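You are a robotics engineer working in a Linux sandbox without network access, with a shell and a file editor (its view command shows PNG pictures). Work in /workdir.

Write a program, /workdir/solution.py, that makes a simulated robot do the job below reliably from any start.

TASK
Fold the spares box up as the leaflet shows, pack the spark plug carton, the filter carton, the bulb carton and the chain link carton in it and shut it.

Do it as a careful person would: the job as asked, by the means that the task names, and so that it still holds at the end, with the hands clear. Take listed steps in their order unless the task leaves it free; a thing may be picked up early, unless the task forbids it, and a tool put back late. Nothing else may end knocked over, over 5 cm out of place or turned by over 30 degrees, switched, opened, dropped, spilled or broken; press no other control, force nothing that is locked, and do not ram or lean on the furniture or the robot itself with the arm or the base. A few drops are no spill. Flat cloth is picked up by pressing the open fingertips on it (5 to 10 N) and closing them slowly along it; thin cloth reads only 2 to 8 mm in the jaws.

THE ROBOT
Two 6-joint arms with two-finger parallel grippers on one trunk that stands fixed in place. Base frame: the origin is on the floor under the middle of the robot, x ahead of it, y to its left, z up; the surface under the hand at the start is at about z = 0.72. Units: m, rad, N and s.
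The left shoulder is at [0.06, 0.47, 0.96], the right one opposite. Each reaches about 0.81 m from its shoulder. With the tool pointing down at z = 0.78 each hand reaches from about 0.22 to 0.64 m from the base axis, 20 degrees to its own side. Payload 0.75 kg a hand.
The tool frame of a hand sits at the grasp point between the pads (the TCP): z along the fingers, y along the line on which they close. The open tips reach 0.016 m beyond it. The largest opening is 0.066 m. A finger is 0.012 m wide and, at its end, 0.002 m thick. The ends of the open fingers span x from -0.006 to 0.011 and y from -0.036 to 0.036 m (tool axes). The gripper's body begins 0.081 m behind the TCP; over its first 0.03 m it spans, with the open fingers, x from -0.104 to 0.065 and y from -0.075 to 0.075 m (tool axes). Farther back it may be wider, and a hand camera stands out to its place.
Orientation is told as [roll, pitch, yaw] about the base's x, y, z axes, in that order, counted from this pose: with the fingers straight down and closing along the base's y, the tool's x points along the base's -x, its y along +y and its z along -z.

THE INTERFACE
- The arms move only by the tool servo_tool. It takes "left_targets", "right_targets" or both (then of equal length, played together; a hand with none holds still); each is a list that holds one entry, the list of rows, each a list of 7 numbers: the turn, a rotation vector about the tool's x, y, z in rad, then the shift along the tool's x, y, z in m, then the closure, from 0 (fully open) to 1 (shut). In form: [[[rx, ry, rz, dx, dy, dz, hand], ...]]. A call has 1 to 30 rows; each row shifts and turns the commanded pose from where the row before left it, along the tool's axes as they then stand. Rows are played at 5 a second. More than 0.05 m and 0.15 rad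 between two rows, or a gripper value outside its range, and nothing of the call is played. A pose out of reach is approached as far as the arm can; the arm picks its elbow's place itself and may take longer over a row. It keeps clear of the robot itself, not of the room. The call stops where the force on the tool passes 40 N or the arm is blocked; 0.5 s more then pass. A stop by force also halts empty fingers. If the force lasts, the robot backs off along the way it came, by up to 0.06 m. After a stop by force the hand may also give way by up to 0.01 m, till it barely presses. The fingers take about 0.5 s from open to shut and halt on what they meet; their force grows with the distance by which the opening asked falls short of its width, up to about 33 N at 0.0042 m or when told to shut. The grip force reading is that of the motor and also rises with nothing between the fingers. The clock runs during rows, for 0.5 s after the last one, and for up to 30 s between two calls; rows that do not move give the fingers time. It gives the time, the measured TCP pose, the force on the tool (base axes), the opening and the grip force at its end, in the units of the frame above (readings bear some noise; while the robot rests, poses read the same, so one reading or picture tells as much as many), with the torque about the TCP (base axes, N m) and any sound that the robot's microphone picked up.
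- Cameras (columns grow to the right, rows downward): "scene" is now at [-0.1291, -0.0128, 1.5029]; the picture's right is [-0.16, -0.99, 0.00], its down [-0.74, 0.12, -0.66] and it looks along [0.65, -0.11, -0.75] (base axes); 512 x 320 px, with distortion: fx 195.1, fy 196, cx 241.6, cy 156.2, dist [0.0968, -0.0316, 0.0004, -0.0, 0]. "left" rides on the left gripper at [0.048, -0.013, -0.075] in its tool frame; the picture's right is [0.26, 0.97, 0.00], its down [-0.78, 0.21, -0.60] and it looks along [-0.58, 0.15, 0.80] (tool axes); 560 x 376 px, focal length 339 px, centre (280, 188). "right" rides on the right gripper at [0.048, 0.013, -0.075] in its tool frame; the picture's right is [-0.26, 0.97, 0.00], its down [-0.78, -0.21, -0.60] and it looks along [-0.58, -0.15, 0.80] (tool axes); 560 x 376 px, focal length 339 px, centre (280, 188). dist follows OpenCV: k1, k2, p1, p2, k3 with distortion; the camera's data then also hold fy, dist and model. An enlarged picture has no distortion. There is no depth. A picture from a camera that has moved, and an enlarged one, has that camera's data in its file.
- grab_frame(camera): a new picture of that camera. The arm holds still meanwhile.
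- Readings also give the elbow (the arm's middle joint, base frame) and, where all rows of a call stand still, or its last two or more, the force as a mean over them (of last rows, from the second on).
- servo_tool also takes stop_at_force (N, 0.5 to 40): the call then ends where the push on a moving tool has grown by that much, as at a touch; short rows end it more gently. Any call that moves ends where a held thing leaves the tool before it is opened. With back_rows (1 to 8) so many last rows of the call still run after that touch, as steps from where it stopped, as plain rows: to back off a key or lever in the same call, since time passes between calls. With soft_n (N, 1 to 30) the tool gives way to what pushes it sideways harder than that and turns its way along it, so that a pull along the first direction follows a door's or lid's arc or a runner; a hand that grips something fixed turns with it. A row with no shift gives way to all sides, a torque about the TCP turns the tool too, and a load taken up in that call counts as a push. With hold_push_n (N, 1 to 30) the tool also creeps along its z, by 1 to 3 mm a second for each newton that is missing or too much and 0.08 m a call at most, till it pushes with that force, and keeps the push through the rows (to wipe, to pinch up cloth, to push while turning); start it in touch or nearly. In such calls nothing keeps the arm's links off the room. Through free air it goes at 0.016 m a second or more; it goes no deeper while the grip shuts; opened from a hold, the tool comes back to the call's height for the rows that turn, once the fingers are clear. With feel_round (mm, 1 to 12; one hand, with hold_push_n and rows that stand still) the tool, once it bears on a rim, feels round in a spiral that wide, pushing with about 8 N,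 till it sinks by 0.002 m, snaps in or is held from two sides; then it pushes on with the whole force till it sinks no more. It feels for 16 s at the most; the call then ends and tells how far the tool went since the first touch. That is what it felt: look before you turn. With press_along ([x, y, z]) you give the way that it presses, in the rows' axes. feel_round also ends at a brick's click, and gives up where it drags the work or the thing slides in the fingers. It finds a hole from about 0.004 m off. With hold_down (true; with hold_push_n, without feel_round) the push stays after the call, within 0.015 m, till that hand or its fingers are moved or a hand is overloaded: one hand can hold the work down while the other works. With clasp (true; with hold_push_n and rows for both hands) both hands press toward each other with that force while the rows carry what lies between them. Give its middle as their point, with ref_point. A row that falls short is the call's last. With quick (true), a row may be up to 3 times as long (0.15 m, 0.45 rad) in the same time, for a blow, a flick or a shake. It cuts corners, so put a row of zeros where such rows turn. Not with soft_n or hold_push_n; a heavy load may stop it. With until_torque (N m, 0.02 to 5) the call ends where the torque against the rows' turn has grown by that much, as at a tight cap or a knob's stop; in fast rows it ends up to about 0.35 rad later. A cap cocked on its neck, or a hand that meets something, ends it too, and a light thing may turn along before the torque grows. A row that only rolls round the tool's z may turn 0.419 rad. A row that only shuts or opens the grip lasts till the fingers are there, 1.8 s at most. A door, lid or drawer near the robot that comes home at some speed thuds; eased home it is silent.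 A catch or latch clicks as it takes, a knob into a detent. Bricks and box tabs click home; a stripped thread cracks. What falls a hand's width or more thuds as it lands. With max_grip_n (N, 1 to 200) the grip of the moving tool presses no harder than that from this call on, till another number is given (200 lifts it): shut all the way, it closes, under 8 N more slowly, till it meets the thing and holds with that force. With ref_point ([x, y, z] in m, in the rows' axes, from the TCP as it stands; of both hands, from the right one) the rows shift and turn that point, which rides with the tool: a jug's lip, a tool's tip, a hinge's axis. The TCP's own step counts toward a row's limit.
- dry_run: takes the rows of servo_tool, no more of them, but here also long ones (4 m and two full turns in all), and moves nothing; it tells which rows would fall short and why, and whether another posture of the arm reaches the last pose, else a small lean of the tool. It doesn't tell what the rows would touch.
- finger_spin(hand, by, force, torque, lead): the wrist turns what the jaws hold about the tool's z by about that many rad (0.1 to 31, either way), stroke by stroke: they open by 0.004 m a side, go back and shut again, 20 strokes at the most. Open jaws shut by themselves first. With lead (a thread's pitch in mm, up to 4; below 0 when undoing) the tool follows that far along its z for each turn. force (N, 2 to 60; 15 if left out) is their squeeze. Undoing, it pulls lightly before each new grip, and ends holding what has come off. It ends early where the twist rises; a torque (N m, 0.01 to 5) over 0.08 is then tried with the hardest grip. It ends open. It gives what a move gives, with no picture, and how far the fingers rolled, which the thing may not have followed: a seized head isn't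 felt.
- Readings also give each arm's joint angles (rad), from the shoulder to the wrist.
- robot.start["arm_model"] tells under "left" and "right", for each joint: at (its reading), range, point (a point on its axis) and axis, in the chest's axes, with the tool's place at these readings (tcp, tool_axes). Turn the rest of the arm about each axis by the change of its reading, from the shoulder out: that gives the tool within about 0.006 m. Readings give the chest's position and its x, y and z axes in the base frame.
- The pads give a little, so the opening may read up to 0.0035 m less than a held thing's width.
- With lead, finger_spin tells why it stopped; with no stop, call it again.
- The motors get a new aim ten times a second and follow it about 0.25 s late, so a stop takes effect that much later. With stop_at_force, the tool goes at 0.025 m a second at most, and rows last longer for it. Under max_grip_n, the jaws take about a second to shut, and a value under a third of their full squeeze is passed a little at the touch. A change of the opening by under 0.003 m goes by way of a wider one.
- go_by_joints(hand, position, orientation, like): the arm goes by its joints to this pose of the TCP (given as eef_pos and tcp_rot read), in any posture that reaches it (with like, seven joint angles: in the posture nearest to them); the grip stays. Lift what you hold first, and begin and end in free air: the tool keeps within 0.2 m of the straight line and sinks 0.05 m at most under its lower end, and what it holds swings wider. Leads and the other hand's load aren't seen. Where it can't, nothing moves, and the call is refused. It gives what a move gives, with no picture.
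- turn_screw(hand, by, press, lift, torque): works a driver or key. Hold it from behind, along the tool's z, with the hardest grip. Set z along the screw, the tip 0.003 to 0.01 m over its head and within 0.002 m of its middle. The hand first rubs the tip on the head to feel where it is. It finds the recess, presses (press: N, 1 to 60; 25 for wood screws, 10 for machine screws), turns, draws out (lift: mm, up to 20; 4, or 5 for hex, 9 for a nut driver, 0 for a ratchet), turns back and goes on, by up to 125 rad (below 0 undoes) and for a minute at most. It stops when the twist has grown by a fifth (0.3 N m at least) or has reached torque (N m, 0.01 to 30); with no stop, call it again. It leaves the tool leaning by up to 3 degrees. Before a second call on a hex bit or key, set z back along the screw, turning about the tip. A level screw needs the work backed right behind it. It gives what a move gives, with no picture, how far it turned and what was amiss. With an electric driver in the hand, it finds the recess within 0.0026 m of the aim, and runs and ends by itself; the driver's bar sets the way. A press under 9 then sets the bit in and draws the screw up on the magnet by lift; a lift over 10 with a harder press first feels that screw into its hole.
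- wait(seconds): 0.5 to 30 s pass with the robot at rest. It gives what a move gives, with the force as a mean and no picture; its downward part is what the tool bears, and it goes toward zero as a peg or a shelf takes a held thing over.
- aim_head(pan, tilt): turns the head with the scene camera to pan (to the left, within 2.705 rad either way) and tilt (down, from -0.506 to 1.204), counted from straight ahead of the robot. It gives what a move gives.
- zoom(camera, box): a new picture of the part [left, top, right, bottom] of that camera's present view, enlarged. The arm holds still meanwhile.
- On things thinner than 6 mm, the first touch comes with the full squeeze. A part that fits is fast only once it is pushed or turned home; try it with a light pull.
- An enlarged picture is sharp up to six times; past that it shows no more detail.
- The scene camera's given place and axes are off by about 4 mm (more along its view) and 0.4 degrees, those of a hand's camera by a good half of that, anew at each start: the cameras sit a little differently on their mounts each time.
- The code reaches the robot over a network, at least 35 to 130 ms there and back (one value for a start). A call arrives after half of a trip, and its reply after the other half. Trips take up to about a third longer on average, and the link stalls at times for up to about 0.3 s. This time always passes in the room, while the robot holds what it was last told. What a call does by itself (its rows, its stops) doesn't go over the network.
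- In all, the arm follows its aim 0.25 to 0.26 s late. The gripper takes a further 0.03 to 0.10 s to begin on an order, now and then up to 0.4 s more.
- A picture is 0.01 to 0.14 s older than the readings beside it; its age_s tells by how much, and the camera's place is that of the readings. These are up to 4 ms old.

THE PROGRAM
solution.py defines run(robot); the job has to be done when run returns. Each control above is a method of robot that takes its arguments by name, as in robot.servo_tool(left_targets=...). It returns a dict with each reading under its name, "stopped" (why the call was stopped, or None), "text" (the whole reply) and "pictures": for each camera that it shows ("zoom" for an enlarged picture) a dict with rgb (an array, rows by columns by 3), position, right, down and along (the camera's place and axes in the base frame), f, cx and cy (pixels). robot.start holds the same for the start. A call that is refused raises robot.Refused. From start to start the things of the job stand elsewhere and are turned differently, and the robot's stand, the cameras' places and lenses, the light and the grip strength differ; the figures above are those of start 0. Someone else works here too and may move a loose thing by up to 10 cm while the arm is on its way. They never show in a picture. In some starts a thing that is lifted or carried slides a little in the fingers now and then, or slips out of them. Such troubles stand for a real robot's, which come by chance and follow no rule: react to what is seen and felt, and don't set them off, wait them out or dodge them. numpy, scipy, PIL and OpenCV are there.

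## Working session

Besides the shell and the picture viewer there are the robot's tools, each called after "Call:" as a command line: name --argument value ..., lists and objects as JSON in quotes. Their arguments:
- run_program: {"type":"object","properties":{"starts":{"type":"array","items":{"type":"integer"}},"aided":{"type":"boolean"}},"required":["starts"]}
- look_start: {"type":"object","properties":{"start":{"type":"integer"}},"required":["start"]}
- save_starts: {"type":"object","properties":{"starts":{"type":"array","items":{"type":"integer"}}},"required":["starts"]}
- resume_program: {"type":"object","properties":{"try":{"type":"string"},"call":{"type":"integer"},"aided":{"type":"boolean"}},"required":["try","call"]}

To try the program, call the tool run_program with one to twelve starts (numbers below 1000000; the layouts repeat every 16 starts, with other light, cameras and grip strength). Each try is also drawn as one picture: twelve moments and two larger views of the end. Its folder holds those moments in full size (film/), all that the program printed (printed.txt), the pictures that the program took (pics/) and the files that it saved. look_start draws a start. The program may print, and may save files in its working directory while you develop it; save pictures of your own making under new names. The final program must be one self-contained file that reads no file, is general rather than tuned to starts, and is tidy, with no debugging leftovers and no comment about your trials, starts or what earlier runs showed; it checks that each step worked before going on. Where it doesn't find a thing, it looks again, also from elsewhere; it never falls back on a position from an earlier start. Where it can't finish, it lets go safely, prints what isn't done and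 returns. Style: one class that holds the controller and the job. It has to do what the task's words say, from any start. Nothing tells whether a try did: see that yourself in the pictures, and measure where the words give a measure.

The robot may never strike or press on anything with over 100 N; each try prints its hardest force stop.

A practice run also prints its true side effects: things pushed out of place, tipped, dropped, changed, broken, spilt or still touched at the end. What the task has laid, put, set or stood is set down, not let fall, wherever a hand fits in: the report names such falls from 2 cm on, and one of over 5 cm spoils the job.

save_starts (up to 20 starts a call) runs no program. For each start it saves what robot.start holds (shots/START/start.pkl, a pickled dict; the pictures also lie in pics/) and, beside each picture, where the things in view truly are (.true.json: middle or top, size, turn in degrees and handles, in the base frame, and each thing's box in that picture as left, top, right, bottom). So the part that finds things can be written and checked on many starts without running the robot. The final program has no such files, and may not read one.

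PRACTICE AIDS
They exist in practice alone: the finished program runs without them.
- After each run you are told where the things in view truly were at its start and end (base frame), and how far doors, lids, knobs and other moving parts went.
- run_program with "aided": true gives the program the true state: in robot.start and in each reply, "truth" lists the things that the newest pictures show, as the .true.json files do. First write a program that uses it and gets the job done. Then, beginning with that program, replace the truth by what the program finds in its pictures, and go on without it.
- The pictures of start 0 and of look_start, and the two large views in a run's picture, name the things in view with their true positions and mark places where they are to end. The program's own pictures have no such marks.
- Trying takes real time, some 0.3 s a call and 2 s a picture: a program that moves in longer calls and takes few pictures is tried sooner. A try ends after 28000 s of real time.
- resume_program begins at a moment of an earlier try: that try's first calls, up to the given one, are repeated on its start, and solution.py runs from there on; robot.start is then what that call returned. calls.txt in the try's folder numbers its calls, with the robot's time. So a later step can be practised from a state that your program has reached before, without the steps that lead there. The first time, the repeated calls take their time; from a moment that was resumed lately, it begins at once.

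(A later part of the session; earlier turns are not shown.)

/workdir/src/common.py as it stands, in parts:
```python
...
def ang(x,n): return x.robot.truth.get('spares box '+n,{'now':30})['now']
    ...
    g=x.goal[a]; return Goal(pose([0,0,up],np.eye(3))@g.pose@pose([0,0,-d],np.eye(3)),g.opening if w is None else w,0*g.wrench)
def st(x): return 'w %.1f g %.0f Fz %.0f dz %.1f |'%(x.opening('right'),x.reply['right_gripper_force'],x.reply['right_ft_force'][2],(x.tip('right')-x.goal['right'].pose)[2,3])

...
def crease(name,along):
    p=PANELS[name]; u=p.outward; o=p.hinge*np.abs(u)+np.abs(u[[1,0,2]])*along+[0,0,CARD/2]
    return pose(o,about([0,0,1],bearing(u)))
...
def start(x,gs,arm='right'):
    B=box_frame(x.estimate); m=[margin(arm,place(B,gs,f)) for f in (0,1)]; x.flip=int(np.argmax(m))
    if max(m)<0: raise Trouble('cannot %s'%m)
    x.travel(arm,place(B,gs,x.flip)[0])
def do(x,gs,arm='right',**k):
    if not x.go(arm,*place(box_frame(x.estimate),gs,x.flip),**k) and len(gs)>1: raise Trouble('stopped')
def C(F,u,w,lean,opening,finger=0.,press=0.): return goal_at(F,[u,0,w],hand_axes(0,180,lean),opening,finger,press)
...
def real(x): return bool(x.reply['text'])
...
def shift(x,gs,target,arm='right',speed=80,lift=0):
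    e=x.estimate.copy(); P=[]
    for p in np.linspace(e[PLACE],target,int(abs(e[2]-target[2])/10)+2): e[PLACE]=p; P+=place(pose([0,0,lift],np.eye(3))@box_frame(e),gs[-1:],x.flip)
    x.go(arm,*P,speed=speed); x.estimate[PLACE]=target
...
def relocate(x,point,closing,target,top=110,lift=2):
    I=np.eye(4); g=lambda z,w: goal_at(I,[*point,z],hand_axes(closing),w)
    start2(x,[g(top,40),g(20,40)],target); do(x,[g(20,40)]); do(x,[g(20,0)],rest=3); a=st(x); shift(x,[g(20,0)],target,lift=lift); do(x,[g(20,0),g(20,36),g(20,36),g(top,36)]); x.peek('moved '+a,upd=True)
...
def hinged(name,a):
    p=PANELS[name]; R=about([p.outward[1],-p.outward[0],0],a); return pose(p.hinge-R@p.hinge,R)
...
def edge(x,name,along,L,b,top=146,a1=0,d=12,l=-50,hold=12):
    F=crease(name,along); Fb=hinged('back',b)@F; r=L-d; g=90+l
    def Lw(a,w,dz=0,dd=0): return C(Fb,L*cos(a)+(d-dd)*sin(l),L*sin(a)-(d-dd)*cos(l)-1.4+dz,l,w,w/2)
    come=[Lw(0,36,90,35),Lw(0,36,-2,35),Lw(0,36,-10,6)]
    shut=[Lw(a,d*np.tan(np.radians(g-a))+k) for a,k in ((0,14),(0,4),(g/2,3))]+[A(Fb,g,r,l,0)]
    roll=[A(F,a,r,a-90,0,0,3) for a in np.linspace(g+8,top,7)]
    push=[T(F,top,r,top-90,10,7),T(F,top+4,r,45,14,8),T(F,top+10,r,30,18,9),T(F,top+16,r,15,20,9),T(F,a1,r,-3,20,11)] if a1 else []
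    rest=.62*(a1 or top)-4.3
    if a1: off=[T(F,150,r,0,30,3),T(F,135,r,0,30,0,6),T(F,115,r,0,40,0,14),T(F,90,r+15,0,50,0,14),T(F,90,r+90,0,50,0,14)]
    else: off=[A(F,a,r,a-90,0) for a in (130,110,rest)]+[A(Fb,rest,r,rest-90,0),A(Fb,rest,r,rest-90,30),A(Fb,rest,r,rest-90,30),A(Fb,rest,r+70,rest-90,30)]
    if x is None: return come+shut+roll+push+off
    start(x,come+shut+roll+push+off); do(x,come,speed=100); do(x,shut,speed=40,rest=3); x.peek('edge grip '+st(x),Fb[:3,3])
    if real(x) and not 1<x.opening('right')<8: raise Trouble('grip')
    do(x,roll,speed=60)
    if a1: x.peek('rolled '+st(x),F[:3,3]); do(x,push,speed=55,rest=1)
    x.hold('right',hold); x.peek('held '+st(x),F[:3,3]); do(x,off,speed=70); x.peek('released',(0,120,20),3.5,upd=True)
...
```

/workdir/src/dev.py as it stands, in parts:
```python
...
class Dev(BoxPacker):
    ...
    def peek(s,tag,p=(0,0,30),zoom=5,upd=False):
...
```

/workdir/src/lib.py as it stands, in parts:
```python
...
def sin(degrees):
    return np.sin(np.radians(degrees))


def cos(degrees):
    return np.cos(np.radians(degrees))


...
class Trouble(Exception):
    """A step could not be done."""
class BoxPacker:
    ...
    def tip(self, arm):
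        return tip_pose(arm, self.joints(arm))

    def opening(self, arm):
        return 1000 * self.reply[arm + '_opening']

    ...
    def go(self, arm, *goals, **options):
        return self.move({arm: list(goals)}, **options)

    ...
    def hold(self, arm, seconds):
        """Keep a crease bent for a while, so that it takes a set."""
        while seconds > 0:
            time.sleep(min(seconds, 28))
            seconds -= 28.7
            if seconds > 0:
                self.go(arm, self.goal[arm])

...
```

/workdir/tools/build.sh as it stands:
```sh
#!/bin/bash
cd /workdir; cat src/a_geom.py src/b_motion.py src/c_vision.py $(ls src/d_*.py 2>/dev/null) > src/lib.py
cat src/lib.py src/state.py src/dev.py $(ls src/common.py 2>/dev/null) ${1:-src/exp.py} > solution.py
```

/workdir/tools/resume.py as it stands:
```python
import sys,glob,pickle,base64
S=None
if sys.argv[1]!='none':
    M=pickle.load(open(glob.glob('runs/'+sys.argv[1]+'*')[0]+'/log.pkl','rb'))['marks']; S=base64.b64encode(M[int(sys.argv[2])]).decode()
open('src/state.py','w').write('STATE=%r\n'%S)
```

```bash
cd /workdir
python3 - <<'E'
s=open('/workdir/src/common.py').read()
s=s.replace("x.flip=int(np.argmax(m))","x.flip[arm]=int(np.argmax(m))").replace("gs,x.flip)","gs,x.flip[arm])").replace("gs[-1:],x.flip)","gs[-1:],x.flip[arm])")
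s=s.replace("def st(x): return 'w %.1f g %.0f Fz %.0f dz %.1f |'%(x.opening('right'),x.reply['right_gripper_force'],x.reply['right_ft_force'][2],(x.tip('right')-x.goal['right'].pose)[2,3])","def st(x,a='right'): return 'w %.1f g %.0f Fz %.0f dz %.1f |'%(x.opening(a),x.reply[a+'_gripper_force'],x.reply[a+'_ft_force'][2],(x.tip(a)-x.goal[a].pose)[2,3])")
s=s.replace("for a in (130,110,rest)]","for a in np.linspace(top,rest,4)[1:]]")
s+='''def raise_lid(x,b=4.5):
    Ff=crease('front',0); Lp=lambda z,P: C(Ff,-61,z,-20,0,0,P); F=crease('back',0)
    Lo=lambda r,a,dz=0: C(F,r*cos(a),r*sin(a)+dz,-55,66,33)
    come=[Lo(215,1,110),Lo(215,1,2),Lo(169,1)]; up=[Lo(r,a) for r,a in ((169,4),(168,20),(166,35),(160,50),(154,65),(150,80),(150,97))]
    off=[Lo(150,80),Lo(152,65),Lo(156,50),Lo(160,33),Lo(230,27),Lo(260,35)]
    start(x,come+up+off); start(x,[Lp(120,0),Lp(1.4,12)],'left'); do(x,[Lp(15,0)],'left'); do(x,[Lp(1.4,0),Lp(1.4,10)],'left',speed=50)
    do(x,come,speed=100); x.peek('under '+st(x,'left'),(0,110,30),3); do(x,up,speed=90); x.hold('right',8); x.peek('raised '+st(x),(0,70,80),3)
    do(x,off,speed=100); do(x,[Lp(120,0)],'left'); x.peek('raise done',(0,70,50),3,upd=True)
def shut(x,b,t=105,r=22):
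    Ff=crease('front',0); F=crease('back',0); Lf=lambda b2: hinged('back',89)@hinged('lid',b2)@crease('tuck',0)
    S=lambda u,z,l=-48,w=0: C(Ff,u,z,l,w); Up=lambda r,a,z=0,l=-55: C(F,r*cos(a),r*sin(a)+z,l,66,-33)
    def Bp(b2,t,l,w=None,du=0):
        u,z=r*cos(t)+1.4*sin(t),r*sin(t)-1.4*cos(t); w=w or (z+1.4)/sin(l+91-b2); return C(Lf(b2),u+du,z,l-89-b2,w,-w/2)
    def Ap(b2,l,w,P=0): return C(Lf(b2),-26,-1.4,l-89-b2,w,w/2,P)
    stop=[S(25,110),S(25,25),S(5,25)]; come=[Up(260,b-4),Up(165,b-7)]
    sweep=[Up(165,b),Up(160,60),Up(150,80),Up(140,96),Up(75,120,48,-52),Up(60,137,48,-48),C(F,2,31,-45,66,33)]
    to=[S(35,25),S(45,80,-30,56),Bp(58,58,22,56,15)]; fold=[Bp(58,58,22,52),Bp(60,75,22,46),Bp(62,90,22,40),Bp(64,t,22)]
    down=[Bp(71,t,28),Bp(78,t,34)]; home=[Ap(79,20,44),Ap(79,15,60),Ap(92,15,60,8)]
    start(x,come+sweep); start(x,stop+to+fold+down+home,'left'); do(x,stop,'left',speed=100); do(x,come,speed=100)
    def pk(n): x.peek(n+' '+st(x)+st(x,'left'),(0,0,60),4.5)
    do(x,sweep[:4],speed=80); pk('swept'); do(x,sweep[4:],speed=60); pk('straddle')
    if real(x) and ang(x,'lid')<48: raise Trouble('sweep')
    for n,g in (('to',to),('fold',fold),('down',down),('home',home)): do(x,g,'left',speed=60,rest=1); pk(n)
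    x.hold('left',15); do(x,[C(F,30,60,-45,66,33),C(F,60,150,-45,66,33)])
    for g in (Ap(85,15,60),Ap(72,15,60),Ap(55,15,60)): do(x,[g],'left',speed=40,rest=3); pk('left')
    x.hold('left',28); x.go('left',x.goal['left']); pk('later')
'''
open('/workdir/src/common.py','w').write(s)
E
cat > src/exp.py <<'E'
def experiment(x):
    x.flip={}
    relocate(x,[-86.6,20],0,[380,-98,205]); edge(x,'tuck',0,38.7,4.5,100,hold=3)
    raise_lid(x); shut(x,ang(x,'back wall')+.7*ang(x,'lid') if real(x) else 42)
E
python3 tools/resume.py 035 198; tools/build.sh; python3 tools/mock.py 15
```

```text
lw=87 rs=89 wt=80
# 221 raised w 66.0 g 0 Fz 0 dz 15.2 | moved [-123.5  128.3  -85.1] tilt 0 bw=5 fw=90 iw=99 lbe=84 lfe=90 llw=87 ls=90 rbe=78 rfe=90 rlw=87 rs=89 wt=80
# 224 raise done moved [-123.5  128.3  -85.1] tilt 0 bw=5 fw=90 iw=99 lbe=84 lfe=90 llw=87 ls=90 rbe=78 rfe=90 rlw=87 rs=89 wt=80

  File "solution.py", line 641, in run
  File "solution.py", line 846, in experiment
  File "solution.py", line 835, in shut
  File "solution.py", line 686, in start
<run_path>.Trouble: cannot [np.float64(-62.65497474340918), np.float64(-65.67561775348447)]

t 71.7 []
left [-1.05, -0.23, 0.83, -0.04, 0.8, -0.24] [-0.24, 1.09, 1.98, -0.0, 1.4, 1.68]
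right [-0.11, 0.37, 0.86, -0.27, 0.83, -1.29] [0.78, 1.0, 1.82, 1.01, 1.67, 2.38]
```

```bash
cd /workdir; ls; wc -l src/* tools/*
```

```text
old
pics
runs
shots
solution.py
src
start0
tmp
tools
   292 src/a_geom.py
   144 src/b_motion.py
   150 src/c_vision.py
   200 src/common.py
    55 src/dev.py
     4 src/exp.py
    62 src/kin.py
   586 src/lib.py
     1 src/state.py
     3 tools/build.sh
    81 tools/cal1.py
    34 tools/cal2.py
     9 tools/calls.py
     4 tools/end.py
    14 tools/geom.py
    26 tools/ident.py
    14 tools/keep.py
    25 tools/keepfit.py
     4 tools/last.sh
    19 tools/maps.py
    48 tools/mock.py
    15 tools/mont.py
    16 tools/ortho.py
    19 tools/ov.py
    29 tools/rect.py
    22 tools/rectg.py
     5 tools/resume.py
    14 tools/show.py
    12 tools/starts.py
    13 tools/t_find.py
     7 tools/top.py
    22 tools/where.py
  1949 total
```

```bash
cd /workdir; cat src/a_geom.py
```

```text
"""Fold the spares box, pack the four cartons in it and shut it.

Lengths are in mm, forces in N. Joint angles are in rad, all other angles in degrees.
The box frame lies on the bench under the middle of the box's floor: y runs toward the lid.
"""
import re
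import time
from collections import namedtuple

import cv2
import numpy as np
from scipy.spatial.transform import Rotation

ARMS = ('left', 'right')
BENCH_Z = 720.0
CARD = 2.8
OPEN = 66.0

SHOULDER = {'left': np.array([60.0, 470, 960]), 'right': np.array([60.0, -470, 960])}
UPPER_ARM, UPPER_ARM_SKEW, FOREARM, HAND = 305.85, 0.19595, 300.0, 199.7
TIP = np.array([2.5, 0, 16])
LIMITS = np.array([[-3.05, -1.81, 0.25, -3.05, -1.83, -3.05], [3.05, 1.22, 3.1, 3.05, 2.19, 3.05]])
DEAD_BAND = np.array([3.1, 10.6, 6.8, 1.0, 2.0, 5.9]) / 1000
STIFFNESS = np.array([70, 440, 380, 60, 60, 20]) * 1000.0

BODY = np.array([[(-300, -1, 785), (165, 600, 833)], [(-100, 390, 800), (140, 550, 1010)]])

Goal = namedtuple('Goal', 'pose opening wrench')
View = namedtuple('View', 'camera rgb f centre joints place')
Panel = namedtuple('Panel', 'parent hinge outward outline')


def sin(degrees):
    return np.sin(np.radians(degrees))


def cos(degrees):
    return np.cos(np.radians(degrees))


def bearing(v):
    return np.degrees(np.arctan2(v[1], v[0]))


def unit(v):
    v = np.asarray(v, float)
    return v / np.linalg.norm(v, axis=-1, keepdims=True)


def turn(vector):
    """Rotation matrix of a rotation vector in rad."""
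    return cv2.Rodrigues(np.asarray(vector, float))[0]


def turn_y(angle):
    return turn([0, angle, 0])


def turn_z(angle):
    return turn([0, 0, angle])


def about(axis, degrees):
    return turn(unit(axis) * np.radians(degrees))


def pose(position, axes):
    result = np.eye(4)
    result[:3, :3], result[:3, 3] = axes, position
    return result


def carry(frame, points):
    return np.asarray(points, float) @ frame[:3, :3].T + frame[:3, 3]


def step_between(a, b):
    """Rotation vector and shift, in the axes of pose a, that lead to pose b."""
    step = np.linalg.inv(a) @ b
    return Rotation.from_matrix(step[:3, :3]).as_rotvec(), step[:3, 3]


def hand_axes(closing, toward=0.0, lean=0.0):
    """Axes of a hand whose y has the bearing `closing`, then leant toward a bearing."""
    upright = about([0, 0, 1], closing - 90) @ np.diag([-1.0, 1, -1])
    return about([-sin(toward), cos(toward), 0], lean) @ upright


def arm_chain(arm, q):
    """A point on and the axis of each joint, and the pose of the point between the fingertips."""
    waist = turn_z(q[0])
    elbow = SHOULDER[arm] + (waist @ turn_y(q[1] + UPPER_ARM_SKEW))[:, 2] * UPPER_ARM
    forearm = waist @ turn_y(q[1] + q[2]) @ turn_z(q[3])
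    wrist = elbow + forearm[:, 2] * FOREARM
    hand = forearm @ turn_y(q[4]) @ turn_z(q[5])
    points = np.array([SHOULDER[arm], SHOULDER[arm], elbow, wrist, wrist, wrist])
    axes = np.array([waist[:, 2], waist[:, 1], waist[:, 1], forearm[:, 2], forearm[:, 1], hand[:, 2]])
    return points, axes, pose(wrist + hand @ (TIP + [0, 0, HAND]), hand)


def tip_pose(arm, q):
    return arm_chain(arm, q)[2]


def tcp_pose(arm, q):
    return tip_pose(arm, q) @ pose(-TIP, np.eye(3))


def jacobian(arm, q):
    points, axes, tip = arm_chain(arm, q)
    return np.vstack([np.cross(axes, tip[:3, 3] - points).T, axes.T])


def sag(arm, q):
    """How far the arm's own weight pulls each joint from its command."""
    points, axes, tip = arm_chain(arm, q)
    hand = tip[:3, :3] @ [-17, 0, 100]
    forearm = hand + 2.26 * (points[3] - points[2])
    levers = np.array([hand, forearm + 2.81 * (points[2] - points[1]), forearm, hand, hand, hand])
    return (axes * np.cross(levers, [0, 0, -1])).sum(1) * [0, 1.6, 1.6, 16, 5.9, 0] / 1e5


def solve_arm(arm, tip, roll=0.0):
    """Joint angles for a fingertip pose with the forearm rolled near `roll`; None if out of reach."""
    wrist = carry(tip, -TIP - [0, 0, HAND]) - SHOULDER[arm]
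    straightness = (wrist @ wrist - UPPER_ARM ** 2 - FOREARM ** 2) / (2 * UPPER_ARM * FOREARM)
    if abs(straightness) > 1:
        return None
    bend = np.arccos(straightness)
    waist = np.arctan2(wrist[1], wrist[0])
    shoulder = (np.arctan2(np.hypot(wrist[0], wrist[1]), wrist[2]) - UPPER_ARM_SKEW
                - np.arctan2(FOREARM * np.sin(bend), UPPER_ARM + FOREARM * straightness))
    elbow = bend + UPPER_ARM_SKEW
    rest = (turn_z(waist) @ turn_y(shoulder + elbow)).T @ tip[:3, :3]
    postures = [np.array([waist, shoulder, elbow, np.arctan2(s * rest[1, 2], s * rest[0, 2]),
                          s * np.arccos(np.clip(rest[2, 2], -1, 1)),
                          np.arctan2(s * rest[2, 1], -s * rest[2, 0])]) for s in (1, -1)]
    q = min(postures, key=lambda q: abs(q[3] - roll))
    return q if ((q >= LIMITS[0]) & (q <= LIMITS[1])).all() else None


def hand_points():
    """Points on the hand's surface, from between the fingertips, and how each moves with the opening."""
    def taper(first, last, count):
        return [(x, y, z) for z, x0, x1, y0, y1 in np.linspace(first, last, count)
                for x in np.linspace(x0, x1, 2 + int((x1 - x0) / 30)) for y in np.linspace(y0, y1, 2 + int((y1 - y0) / 30))]

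    finger = np.array(taper((0, -5, 5, 0, 2), (-53, -24, 16, 0, 24), 5) + taper((-68, -29, 24, 0, 26), (-89, -26, 22, 0, 26), 2))
    body = (taper((-89, -24, 18, -75, 75), (-119, -24, 18, -75, 75), 3) + taper((-88, 20, 62, -25, 25), (-115, 20, 62, -25, 25), 2)
            + taper((-113, -114, -30, -25, 25), (-152, -110, -30, -25, 25), 3)
            + taper((-135, -30, 25, -32, 32), (-230, -24, 25, -30, 30), 5))
    points = np.vstack([finger, finger * [1, -1, 1], body])
    return points, np.outer(np.repeat([0.5, -0.5, 0], [len(finger), len(finger), len(body)]), [0, 1, 0])


HAND_POINTS, HAND_SPREAD = hand_points()


def hand_cloud(goal):
    return carry(goal.pose, HAND_POINTS + goal.opening * HAND_SPREAD)


def block_gap(points, low, high):
    """Distance of points from a block; below zero inside it."""
    beyond = np.maximum(low - points, points - high)
    return np.linalg.norm(np.maximum(beyond, 0), axis=-1) + np.minimum(beyond.max(-1), 0)


def body_gap(points):
    """Least distance of points from the robot's plate and shoulders."""
    folded = np.stack([points[..., 0], np.abs(points[..., 1]), points[..., 2]], -1)
    return np.min([block_gap(folded, low, high).min(-1) for low, high in BODY], 0)


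def box_panels():
    """The blank's panels; each outline begins and ends on the panel's hinge."""
    def across(half):
        return half + [(-x, y) for x, y in reversed(half)]

    slot = [(29.5, -67.4), (29.5, -63.4), (65.5, -63.4), (65.5, -67.4)]
    table = {
        'floor': (None, (0, 1), across([(86.6, -71.6), (86.6, 71.6)])),
        'front': ('floor', (0, -1), across([(87.6, -71.6), (87.6, -119.6)])),
        'rim': ('front', (0, -1), across([(83.6, -119.6), (83.6, -126.5)])),
        'inner': ('rim', (0, -1), across([(83.7, -126.5), (80.7, -172.7), (64, -172.7), (63.5, -175.7),
                                          (31.5, -175.7), (31, -172.7)])),
        'back': ('floor', (0, 1), across([(86.5, 71.6), (86.5, 119.6)])),
        'lid': ('back', (0, 1), across([(82.3, 119.6), (82.3, 252.5)])),
        'tuck': ('lid', (0, 1), across([(76.7, 252.5), (65.7, 291.2)]))}
    for s in (1, -1):
        halves = {
            'side': ('floor', (s, 0), [(86.6, -68.4), (134.2, -68.4), (134.2, 68.4), (86.6, 68.4)]),
            'front ear': (('side', s), (0, -1), [(89.3, -68.4), (89.3, -128.6), (122.3, -128.6),
                                                 (132.3, -109), (132.3, -68.4)]),
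            'back ear': (('side', s), (0, 1), [(89.3, 68.4), (89.3, 123), (122.2, 123), (132.3, 103.2),
                                               (132.3, 68.4)]),
            'wing': ('lid', (s, 0), [(82.3, 125), (91, 127), (98.7, 132.4), (107.3, 142.5), (121.7, 168.3),
                                     (121.7, 229.9), (82.3, 244.7)])}
        for name, (parent, outward, outline) in halves.items():
            table[name, s] = (parent, outward, [(s * x, y) for x, y in outline])
    panels = {}
    for name, (parent, outward, outline) in table.items():
        outline = np.array([(x, y, CARD / 2) for x, y in outline])
        panels[name] = Panel(parent, outline[0], np.array([*outward, 0.0]), outline)
    return panels, [np.array([(s * x, y, CARD / 2) for x, y in slot]) for s in (1, -1)]


PANELS, SLOTS = box_panels()
NAMES = list(PANELS)

# Layout of the estimate: the box's x, y and yaw, its hinges, the joints' offsets, the cameras' mounts.
PLACE = slice(0, 3)
HINGE = {name: 2 + k for k, name in enumerate(NAMES) if k}
OFFSETS = {'left': slice(17, 23), 'right': slice(23, 29)}
MOUNT = {'left': slice(29, 35), 'right': slice(35, 41), 'scene': slice(41, 47)}
ESTIMATE_SIZE = 47


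def box_frame(estimate):
    x, y, yaw = estimate[PLACE]
    return pose([x, y, BENCH_Z], turn_z(np.radians(yaw)))


def panel_frames(estimate):
    """For each panel, the frame that carries it from the flat blank to where it is."""
    frames = {'floor': box_frame(estimate)}
    for name, index in HINGE.items():
        panel = PANELS[name]
        fold = turn(np.array([panel.outward[1], -panel.outward[0], 0]) * np.radians(estimate[index]))
        frames[name] = frames[panel.parent] @ pose(panel.hinge - fold @ panel.hinge, fold)
    return np.array(list(frames.values()))


def within(outline, points):
    """Which points lie, seen along z, inside an outline."""
    a, b = outline[:, None, :2], np.roll(outline, 1, 0)[:, None, :2]
    x, y = points[:, 0], points[:, 1]
    spans = (a[..., 1] > y) != (b[..., 1] > y)
    share = (y - a[..., 1]) / np.where(spans, b[..., 1] - a[..., 1], 1)
    return (spans & (x < a[..., 0] + share * (b[..., 0] - a[..., 0]))).sum(0) % 2 == 1


def edge_marks():
    """Points along the panels' edges: owner, place, outward normal, and the panel beyond (-1: none)."""
    marks = []
    loops = [(k, panel.outline) for k, panel in enumerate(PANELS.values())] + [(0, slot) for slot in SLOTS]
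    for number, (owner, outline) in enumerate(loops):
        hole = number >= len(PANELS)
        for a, b in zip(outline, np.roll(outline, 1, 0)):
            length = np.linalg.norm(b - a)
            normal = np.cross(unit(b - a), [0, 0, 1])
            if within(outline, np.array([(a + b) / 2 + 0.3 * normal]))[0] != hole:
                normal = -normal
            for along in np.linspace(3, length - 3, int(length / 4.5)) if length > 9 else []:
                point = a + along * unit(b - a)
                beyond = [k for k, panel in enumerate(PANELS.values())
                          if not hole and within(panel.outline, np.array([point + 0.5 * normal]))[0]]
                marks.append((owner, point, normal, beyond[0] if beyond else -1))
    return [np.array(column) for column in zip(*marks)]


MARK_OWNER, MARK_POINT, MARK_NORMAL, MARK_BEYOND = edge_marks()


def camera_pose(view, estimate):
    mount = estimate[MOUNT[view.camera]]
    error = pose(mount[3:], turn(mount[:3]))
    if view.camera == 'scene':
        return view.place @ error
    return tcp_pose(view.camera, view.joints[view.camera] + estimate[OFFSETS[view.camera]]) @ view.place @ error


def project(view, camera, points):
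    local = (points - camera[:3, 3]) @ camera[:3, :3]
    return view.centre + view.f * local[..., :2] / np.maximum(local[..., 2:], 1.0)


def sample(image, pixels):
    """Colours at a 2D array of pixel places; NaN outside the picture."""
    pixels = pixels.astype(np.float32)
    return cv2.remap(image, pixels[..., 0], pixels[..., 1], cv2.INTER_LINEAR,
                     borderMode=cv2.BORDER_CONSTANT, borderValue=(np.nan,) * 4)


def on_panels(frames, owners, points):
    return np.einsum('nij,nj->ni', frames[owners, :3, :3], points) + frames[owners, :3, 3]


class Trouble(Exception):
    """A step could not be done."""
```

```bash
cd /workdir; cat src/b_motion.py src/dev.py src/exp.py; cat tools/build.sh
```

```text
class BoxPacker:
    """Controls both arms and does the job."""

    def __init__(self, robot):
        self.robot = robot
        self.reply = robot.start
        self.scene = dict(robot.start['pictures']['scene'])
        self.scene['size'] = np.array(self.scene.pop('rgb').shape[1::-1])
        self.estimate = np.zeros(ESTIMATE_SIZE)
        self.trend = {arm: np.zeros(6) for arm in ARMS}
        self.sent, self.goal, self.aim = {}, {}, {}
        for arm in ARMS:
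            self.rebase(arm, OPEN)

    # ---- Arms ----

    def read_joints(self, arm):
        mirror = -1 if arm == 'left' else 1
        return np.array(self.reply[arm + '_joint angles'])[[0, 1, 3, 4, 5, 6]] * [mirror, 1, 1, mirror, 1, mirror]

    def read_tcp(self, arm):
        axes = Rotation.from_euler('xyz', self.reply[arm + '_tcp_rot']).as_matrix() @ hand_axes(90)
        return pose(1000 * np.array(self.reply[arm + '_eef_pos']), axes)

    def joints(self, arm):
        return self.read_joints(arm) + self.estimate[OFFSETS[arm]]

    def tip(self, arm):
        return tip_pose(arm, self.joints(arm))

    def opening(self, arm):
        return 1000 * self.reply[arm + '_opening']

    def rebase(self, arm, opening):
        """Go on from the measured pose, as the robot does after a stop."""
        self.sent[arm] = self.read_tcp(arm)
        self.aim[arm] = self.joints(arm)
        self.goal[arm] = Goal(self.tip(arm), opening, np.zeros(6))

    def swing(self, arm, tip):
        """Go to a pose in free air by joints."""
        tcp = tip @ pose(-TIP, np.eye(3))
        angles = Rotation.from_matrix(tcp[:3, :3] @ hand_axes(90)).as_euler('xyz')
        self.reply = self.robot.go_by_joints(hand=arm, position=(tcp[:3, 3] / 1000).tolist(),
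                                             orientation=angles.tolist())
        self.rebase(arm, self.goal[arm].opening)
        self.sent[arm] = tcp

    def at(self, point, axes, opening, finger=0.0, push=(0, 0, 0)):
        """Goal from box-frame terms: the place on the tip line, `finger` mm along y, pushes at `point`."""
        frame = box_frame(self.estimate)
        axes, force = frame[:3, :3] @ axes, frame[:3, :3] @ push
        lever = finger * axes[:, 1]
        return Goal(pose(carry(frame, point) - lever, axes), opening, np.r_[force, np.cross(lever, force)])

    def spaced(self, paths, speed):
        """The goals of each row along the arms' paths, which keep step with each other."""
        rows = {arm: [self.goal[arm]] for arm in paths}
        for k in range(max(map(len, paths.values()))):
            legs = {arm: (rows[arm][-1], path[min(k, len(path) - 1)]) for arm, path in paths.items()}
            count = 1.0
            for a, b in legs.values():
                rotation, shift = step_between(a.pose, b.pose)
                count = max(count, np.linalg.norm(shift) / (speed / 5), abs(b.opening - a.opening) / 25,
                            np.linalg.norm(rotation) / min(0.11, speed / 500),
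                            np.linalg.norm(b.wrench[:3] - a.wrench[:3]) / 6)
            for arm, (a, b) in legs.items():
                rotation, shift = step_between(a.pose, b.pose)
                for s in np.linspace(0, 1, int(np.ceil(count - 1e-6)) + 1)[1:]:
                    rows[arm].append(Goal(a.pose @ pose(s * shift, turn(s * rotation)),
                                          a.opening + s * (b.opening - a.opening),
                                          a.wrench + s * (b.wrench - a.wrench)))
        return {arm: goals[1:] for arm, goals in rows.items()}

    def postures(self, arm, goals):
        result = [self.aim[arm]]
        for goal in goals:
            q = solve_arm(arm, goal.pose, result[-1][3])
            if q is None or np.abs(q - result[-1]).max() > 1.0 or body_gap(hand_cloud(goal)) < 20:
                raise Trouble(f'the {arm} arm cannot reach {np.round(goal.pose[:3, 3])}')
            result.append(q)
        return result[1:]

    def command(self, arm, goal, q):
        """The step to send for a goal, led by what friction, sag and the wanted push take from it."""
        give = jacobian(arm, q).T / STIFFNESS[:, None]
        change = q - self.aim[arm] + 0.1 * give @ (goal.wrench - self.goal[arm].wrench)
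        self.trend[arm] = np.clip(self.trend[arm] + change / 0.002, -1, 1)
        lead = DEAD_BAND * self.trend[arm] + give @ goal.wrench - sag(arm, q)
        before, self.sent[arm] = self.sent[arm], tcp_pose(arm, q - self.estimate[OFFSETS[arm]] + lead)
        self.goal[arm], self.aim[arm] = goal, q
        return step_between(before, self.sent[arm])

    def move(self, paths, speed=150.0, rest=0, **options):
        """Run arms along lists of goals; False if force or a block stopped it."""
        goals = {arm: path + path[-1:] * rest for arm, path in self.spaced(paths, speed).items()}
        postures = {arm: self.postures(arm, goals[arm]) for arm in goals}
        count, done = max(map(len, goals.values())), 0
        while done < count:
            rows, numbers = {arm: [] for arm in goals}, []
            while done < count and len(numbers) < 27:
                steps = {arm: self.command(arm, goals[arm][done], postures[arm][done]) for arm in goals}
                parts = 1 + int(max(max(np.linalg.norm(rotation) / 0.148, np.linalg.norm(shift) / 49)
                                    for rotation, shift in steps.values()))
                for arm, (rotation, shift) in steps.items():
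                    closure = np.clip(1 - goals[arm][done].opening / OPEN, 0, 1)
                    rows[arm] += [np.r_[rotation / parts, shift @ turn(rotation * n / parts) / (1000 * parts),
                                        closure].tolist() for n in range(parts)]
                done += 1
                numbers += [done] * parts
            self.servo(**{arm + '_targets': [rows[arm]] for arm in rows}, **options)
            if self.reply['stopped']:
                for arm in rows:
                    self.rebase(arm, self.goal[arm].opening)
                if 'left the tool' not in self.reply['stopped']:
                    return False
                row = re.search(r'row (\d+)', self.reply['stopped'])
                done = numbers[min(int(row.group(1)), len(numbers)) - 1] if row else done
        return True

    def servo(self, **arguments):
        self.reply = self.robot.servo_tool(**arguments)

    def go(self, arm, *goals, **options):
        return self.move({arm: list(goals)}, **options)

    def travel(self, arm, goal):
        """Go through free air with the joints turning evenly."""
        first, last = self.aim[arm], solve_arm(arm, goal.pose)
        if last is None:
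            raise Trouble(f'the {arm} arm cannot reach {np.round(goal.pose[:3, 3])}')
        count = int(max(np.abs(last - first).max() / 0.1,
                        np.linalg.norm((goal.pose - self.goal[arm].pose)[:3, 3]) / 36)) + 2
        return self.go(arm, *[goal._replace(pose=tip_pose(arm, q)) for q in np.linspace(first, last, count)[1:]],
                       speed=220)

    def hold(self, arm, seconds):
        """Keep a crease bent for a while, so that it takes a set."""
        while seconds > 0:
            time.sleep(min(seconds, 28))
            seconds -= 28.7
            if seconds > 0:
                self.go(arm, self.goal[arm])


import pickle
np.set_printoptions(precision=1, suppress=True, linewidth=200)
class Spy:
    def __init__(s, robot): s.r=robot; s.start=robot.start; s.Refused=robot.Refused; s.truth={}; s.new={}; s.n=0; s.note(robot.start)
    def note(s,r):
        if r.get('pictures'): s.new={t['name']:t for t in r.get('truth',[])}; s.truth.update(s.new)
    def __getattr__(s,k):
        def f(**a):
            r=getattr(s.r,k)(**a); s.n+=1; s.note(r); return r
        return f
class Dev(BoxPacker):
    def __init__(s, robot):
        s.calls=[]; s.views=[]; s.marks={}; s.tag=''; s.loud=True
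        spy=Spy(robot)
        if STATE: spy.start=dict(spy.start,pictures={'scene':{'rgb':np.zeros((1,1))}})
        super().__init__(spy)
    def servo(s,**a):
        super().servo(**a); r=s.reply
        s.calls.append(dict(tag=s.tag,n=s.robot.n,arms=[k for k in ARMS if k+'_targets' in a],r={k:v for k,v in r.items() if k not in('pictures','truth')},sent=dict(s.sent),aim=dict(s.aim),trend=dict(s.trend),goal={k:tuple(g) for k,g in s.goal.items()}))
        snd=[l for l in r['text'].split('\n') if 'sound' in l.lower() or 'heard' in l or 'click' in l or 'thud' in l]
        if snd: print('   SOUND',snd)
        if r['stopped']: print('   STOP',r['stopped'])
    def move(s,paths,**k):
        ok=super().move(paths,**k)
        if s.loud:
            for a in paths: s.show(a)
        return ok
    def show(s,a):
        B=box_frame(s.estimate)[:3,:3]; g=s.goal[a]; T=s.tip(a)
        print('   ',s.robot.n,a[0],'err',B.T@(T-g.pose)[:3,3],'rot',np.degrees(B.T@g.pose[:3,:3]@step_between(g.pose,T)[0]),'F',B.T@s.reply[a+'_ft_force'],'w %.1f g %.0f'%(s.opening(a),s.reply[a+'_gripper_force']))
    def view(s,camera,picture):
        v=super().view(camera,picture)
        s.views.append(dict(tag=s.tag,n=s.robot.n,view=tuple(v._replace(rgb=v.rgb.astype('uint8'))),truth=s.robot.new,est=s.estimate.copy(),w={a:s.opening(a) for a in ARMS})); return v
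    def peek(s,tag,p=(0,0,30),zoom=5,upd=False):
        s.tag=tag; s.scene_view(carry(box_frame(s.estimate),p),zoom); t=s.robot.new; b=t.get('spares box'); d=''
        if b:
            tr=np.r_[1000*np.array(b['centre'][:2]),b['yaw']]
            if not hasattr(s,'t0'): s.t0=s.estimate[PLACE]-tr
            e=tr+s.t0-s.estimate[PLACE]; e[2]=(e[2]+180)%360-180
            d='moved %s tilt %s'%(np.r_[box_frame(s.estimate)[:2,:2].T@e[:2],e[2]],b['tilt'])
            if upd and s.reply['text'] and abs(e).max()>.5: s.estimate[PLACE]+=e
        print('#',s.robot.n,tag,d,' '.join('%s=%.0f'%(''.join(w[0] for w in n.split()[2:]),x['now']) for n,x in sorted(t.items()) if 'now' in x and abs(x['now'])>0.5))
        s.mark()
    def mark(s):
        d={k:v for k,v in vars(s).items() if k not in('robot','reply','calls','views','marks')}; d['goal']={k:tuple(g) for k,g in s.goal.items()}
        s.marks[s.robot.n]=pickle.dumps((d,s.robot.truth,s.robot.n))
    def restore(s,b):
        d,s.robot.truth,s.robot.n=pickle.loads(b); d['goal']={k:Goal(*g) for k,g in d['goal'].items()}; vars(s).update(d)
    def save(s): pickle.dump(dict(marks=s.marks,calls=s.calls,views=s.views,est=s.estimate),open('log.pkl','wb'))
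def run(robot):
    x=Dev(robot)
    if STATE: x.restore(__import__('base64').b64decode(STATE))
    try: experiment(x)
    finally: x.save()
def experiment(x):
    x.flip={}
    relocate(x,[-86.6,20],0,[380,-98,205]); edge(x,'tuck',0,38.7,4.5,100,hold=3)
    raise_lid(x); shut(x,ang(x,'back wall')+.7*ang(x,'lid') if real(x) else 42)
#!/bin/bash
cd /workdir; cat src/a_geom.py src/b_motion.py src/c_vision.py $(ls src/d_*.py 2>/dev/null) > src/lib.py
cat src/lib.py src/state.py src/dev.py $(ls src/common.py 2>/dev/null) ${1:-src/exp.py} > solution.py
```

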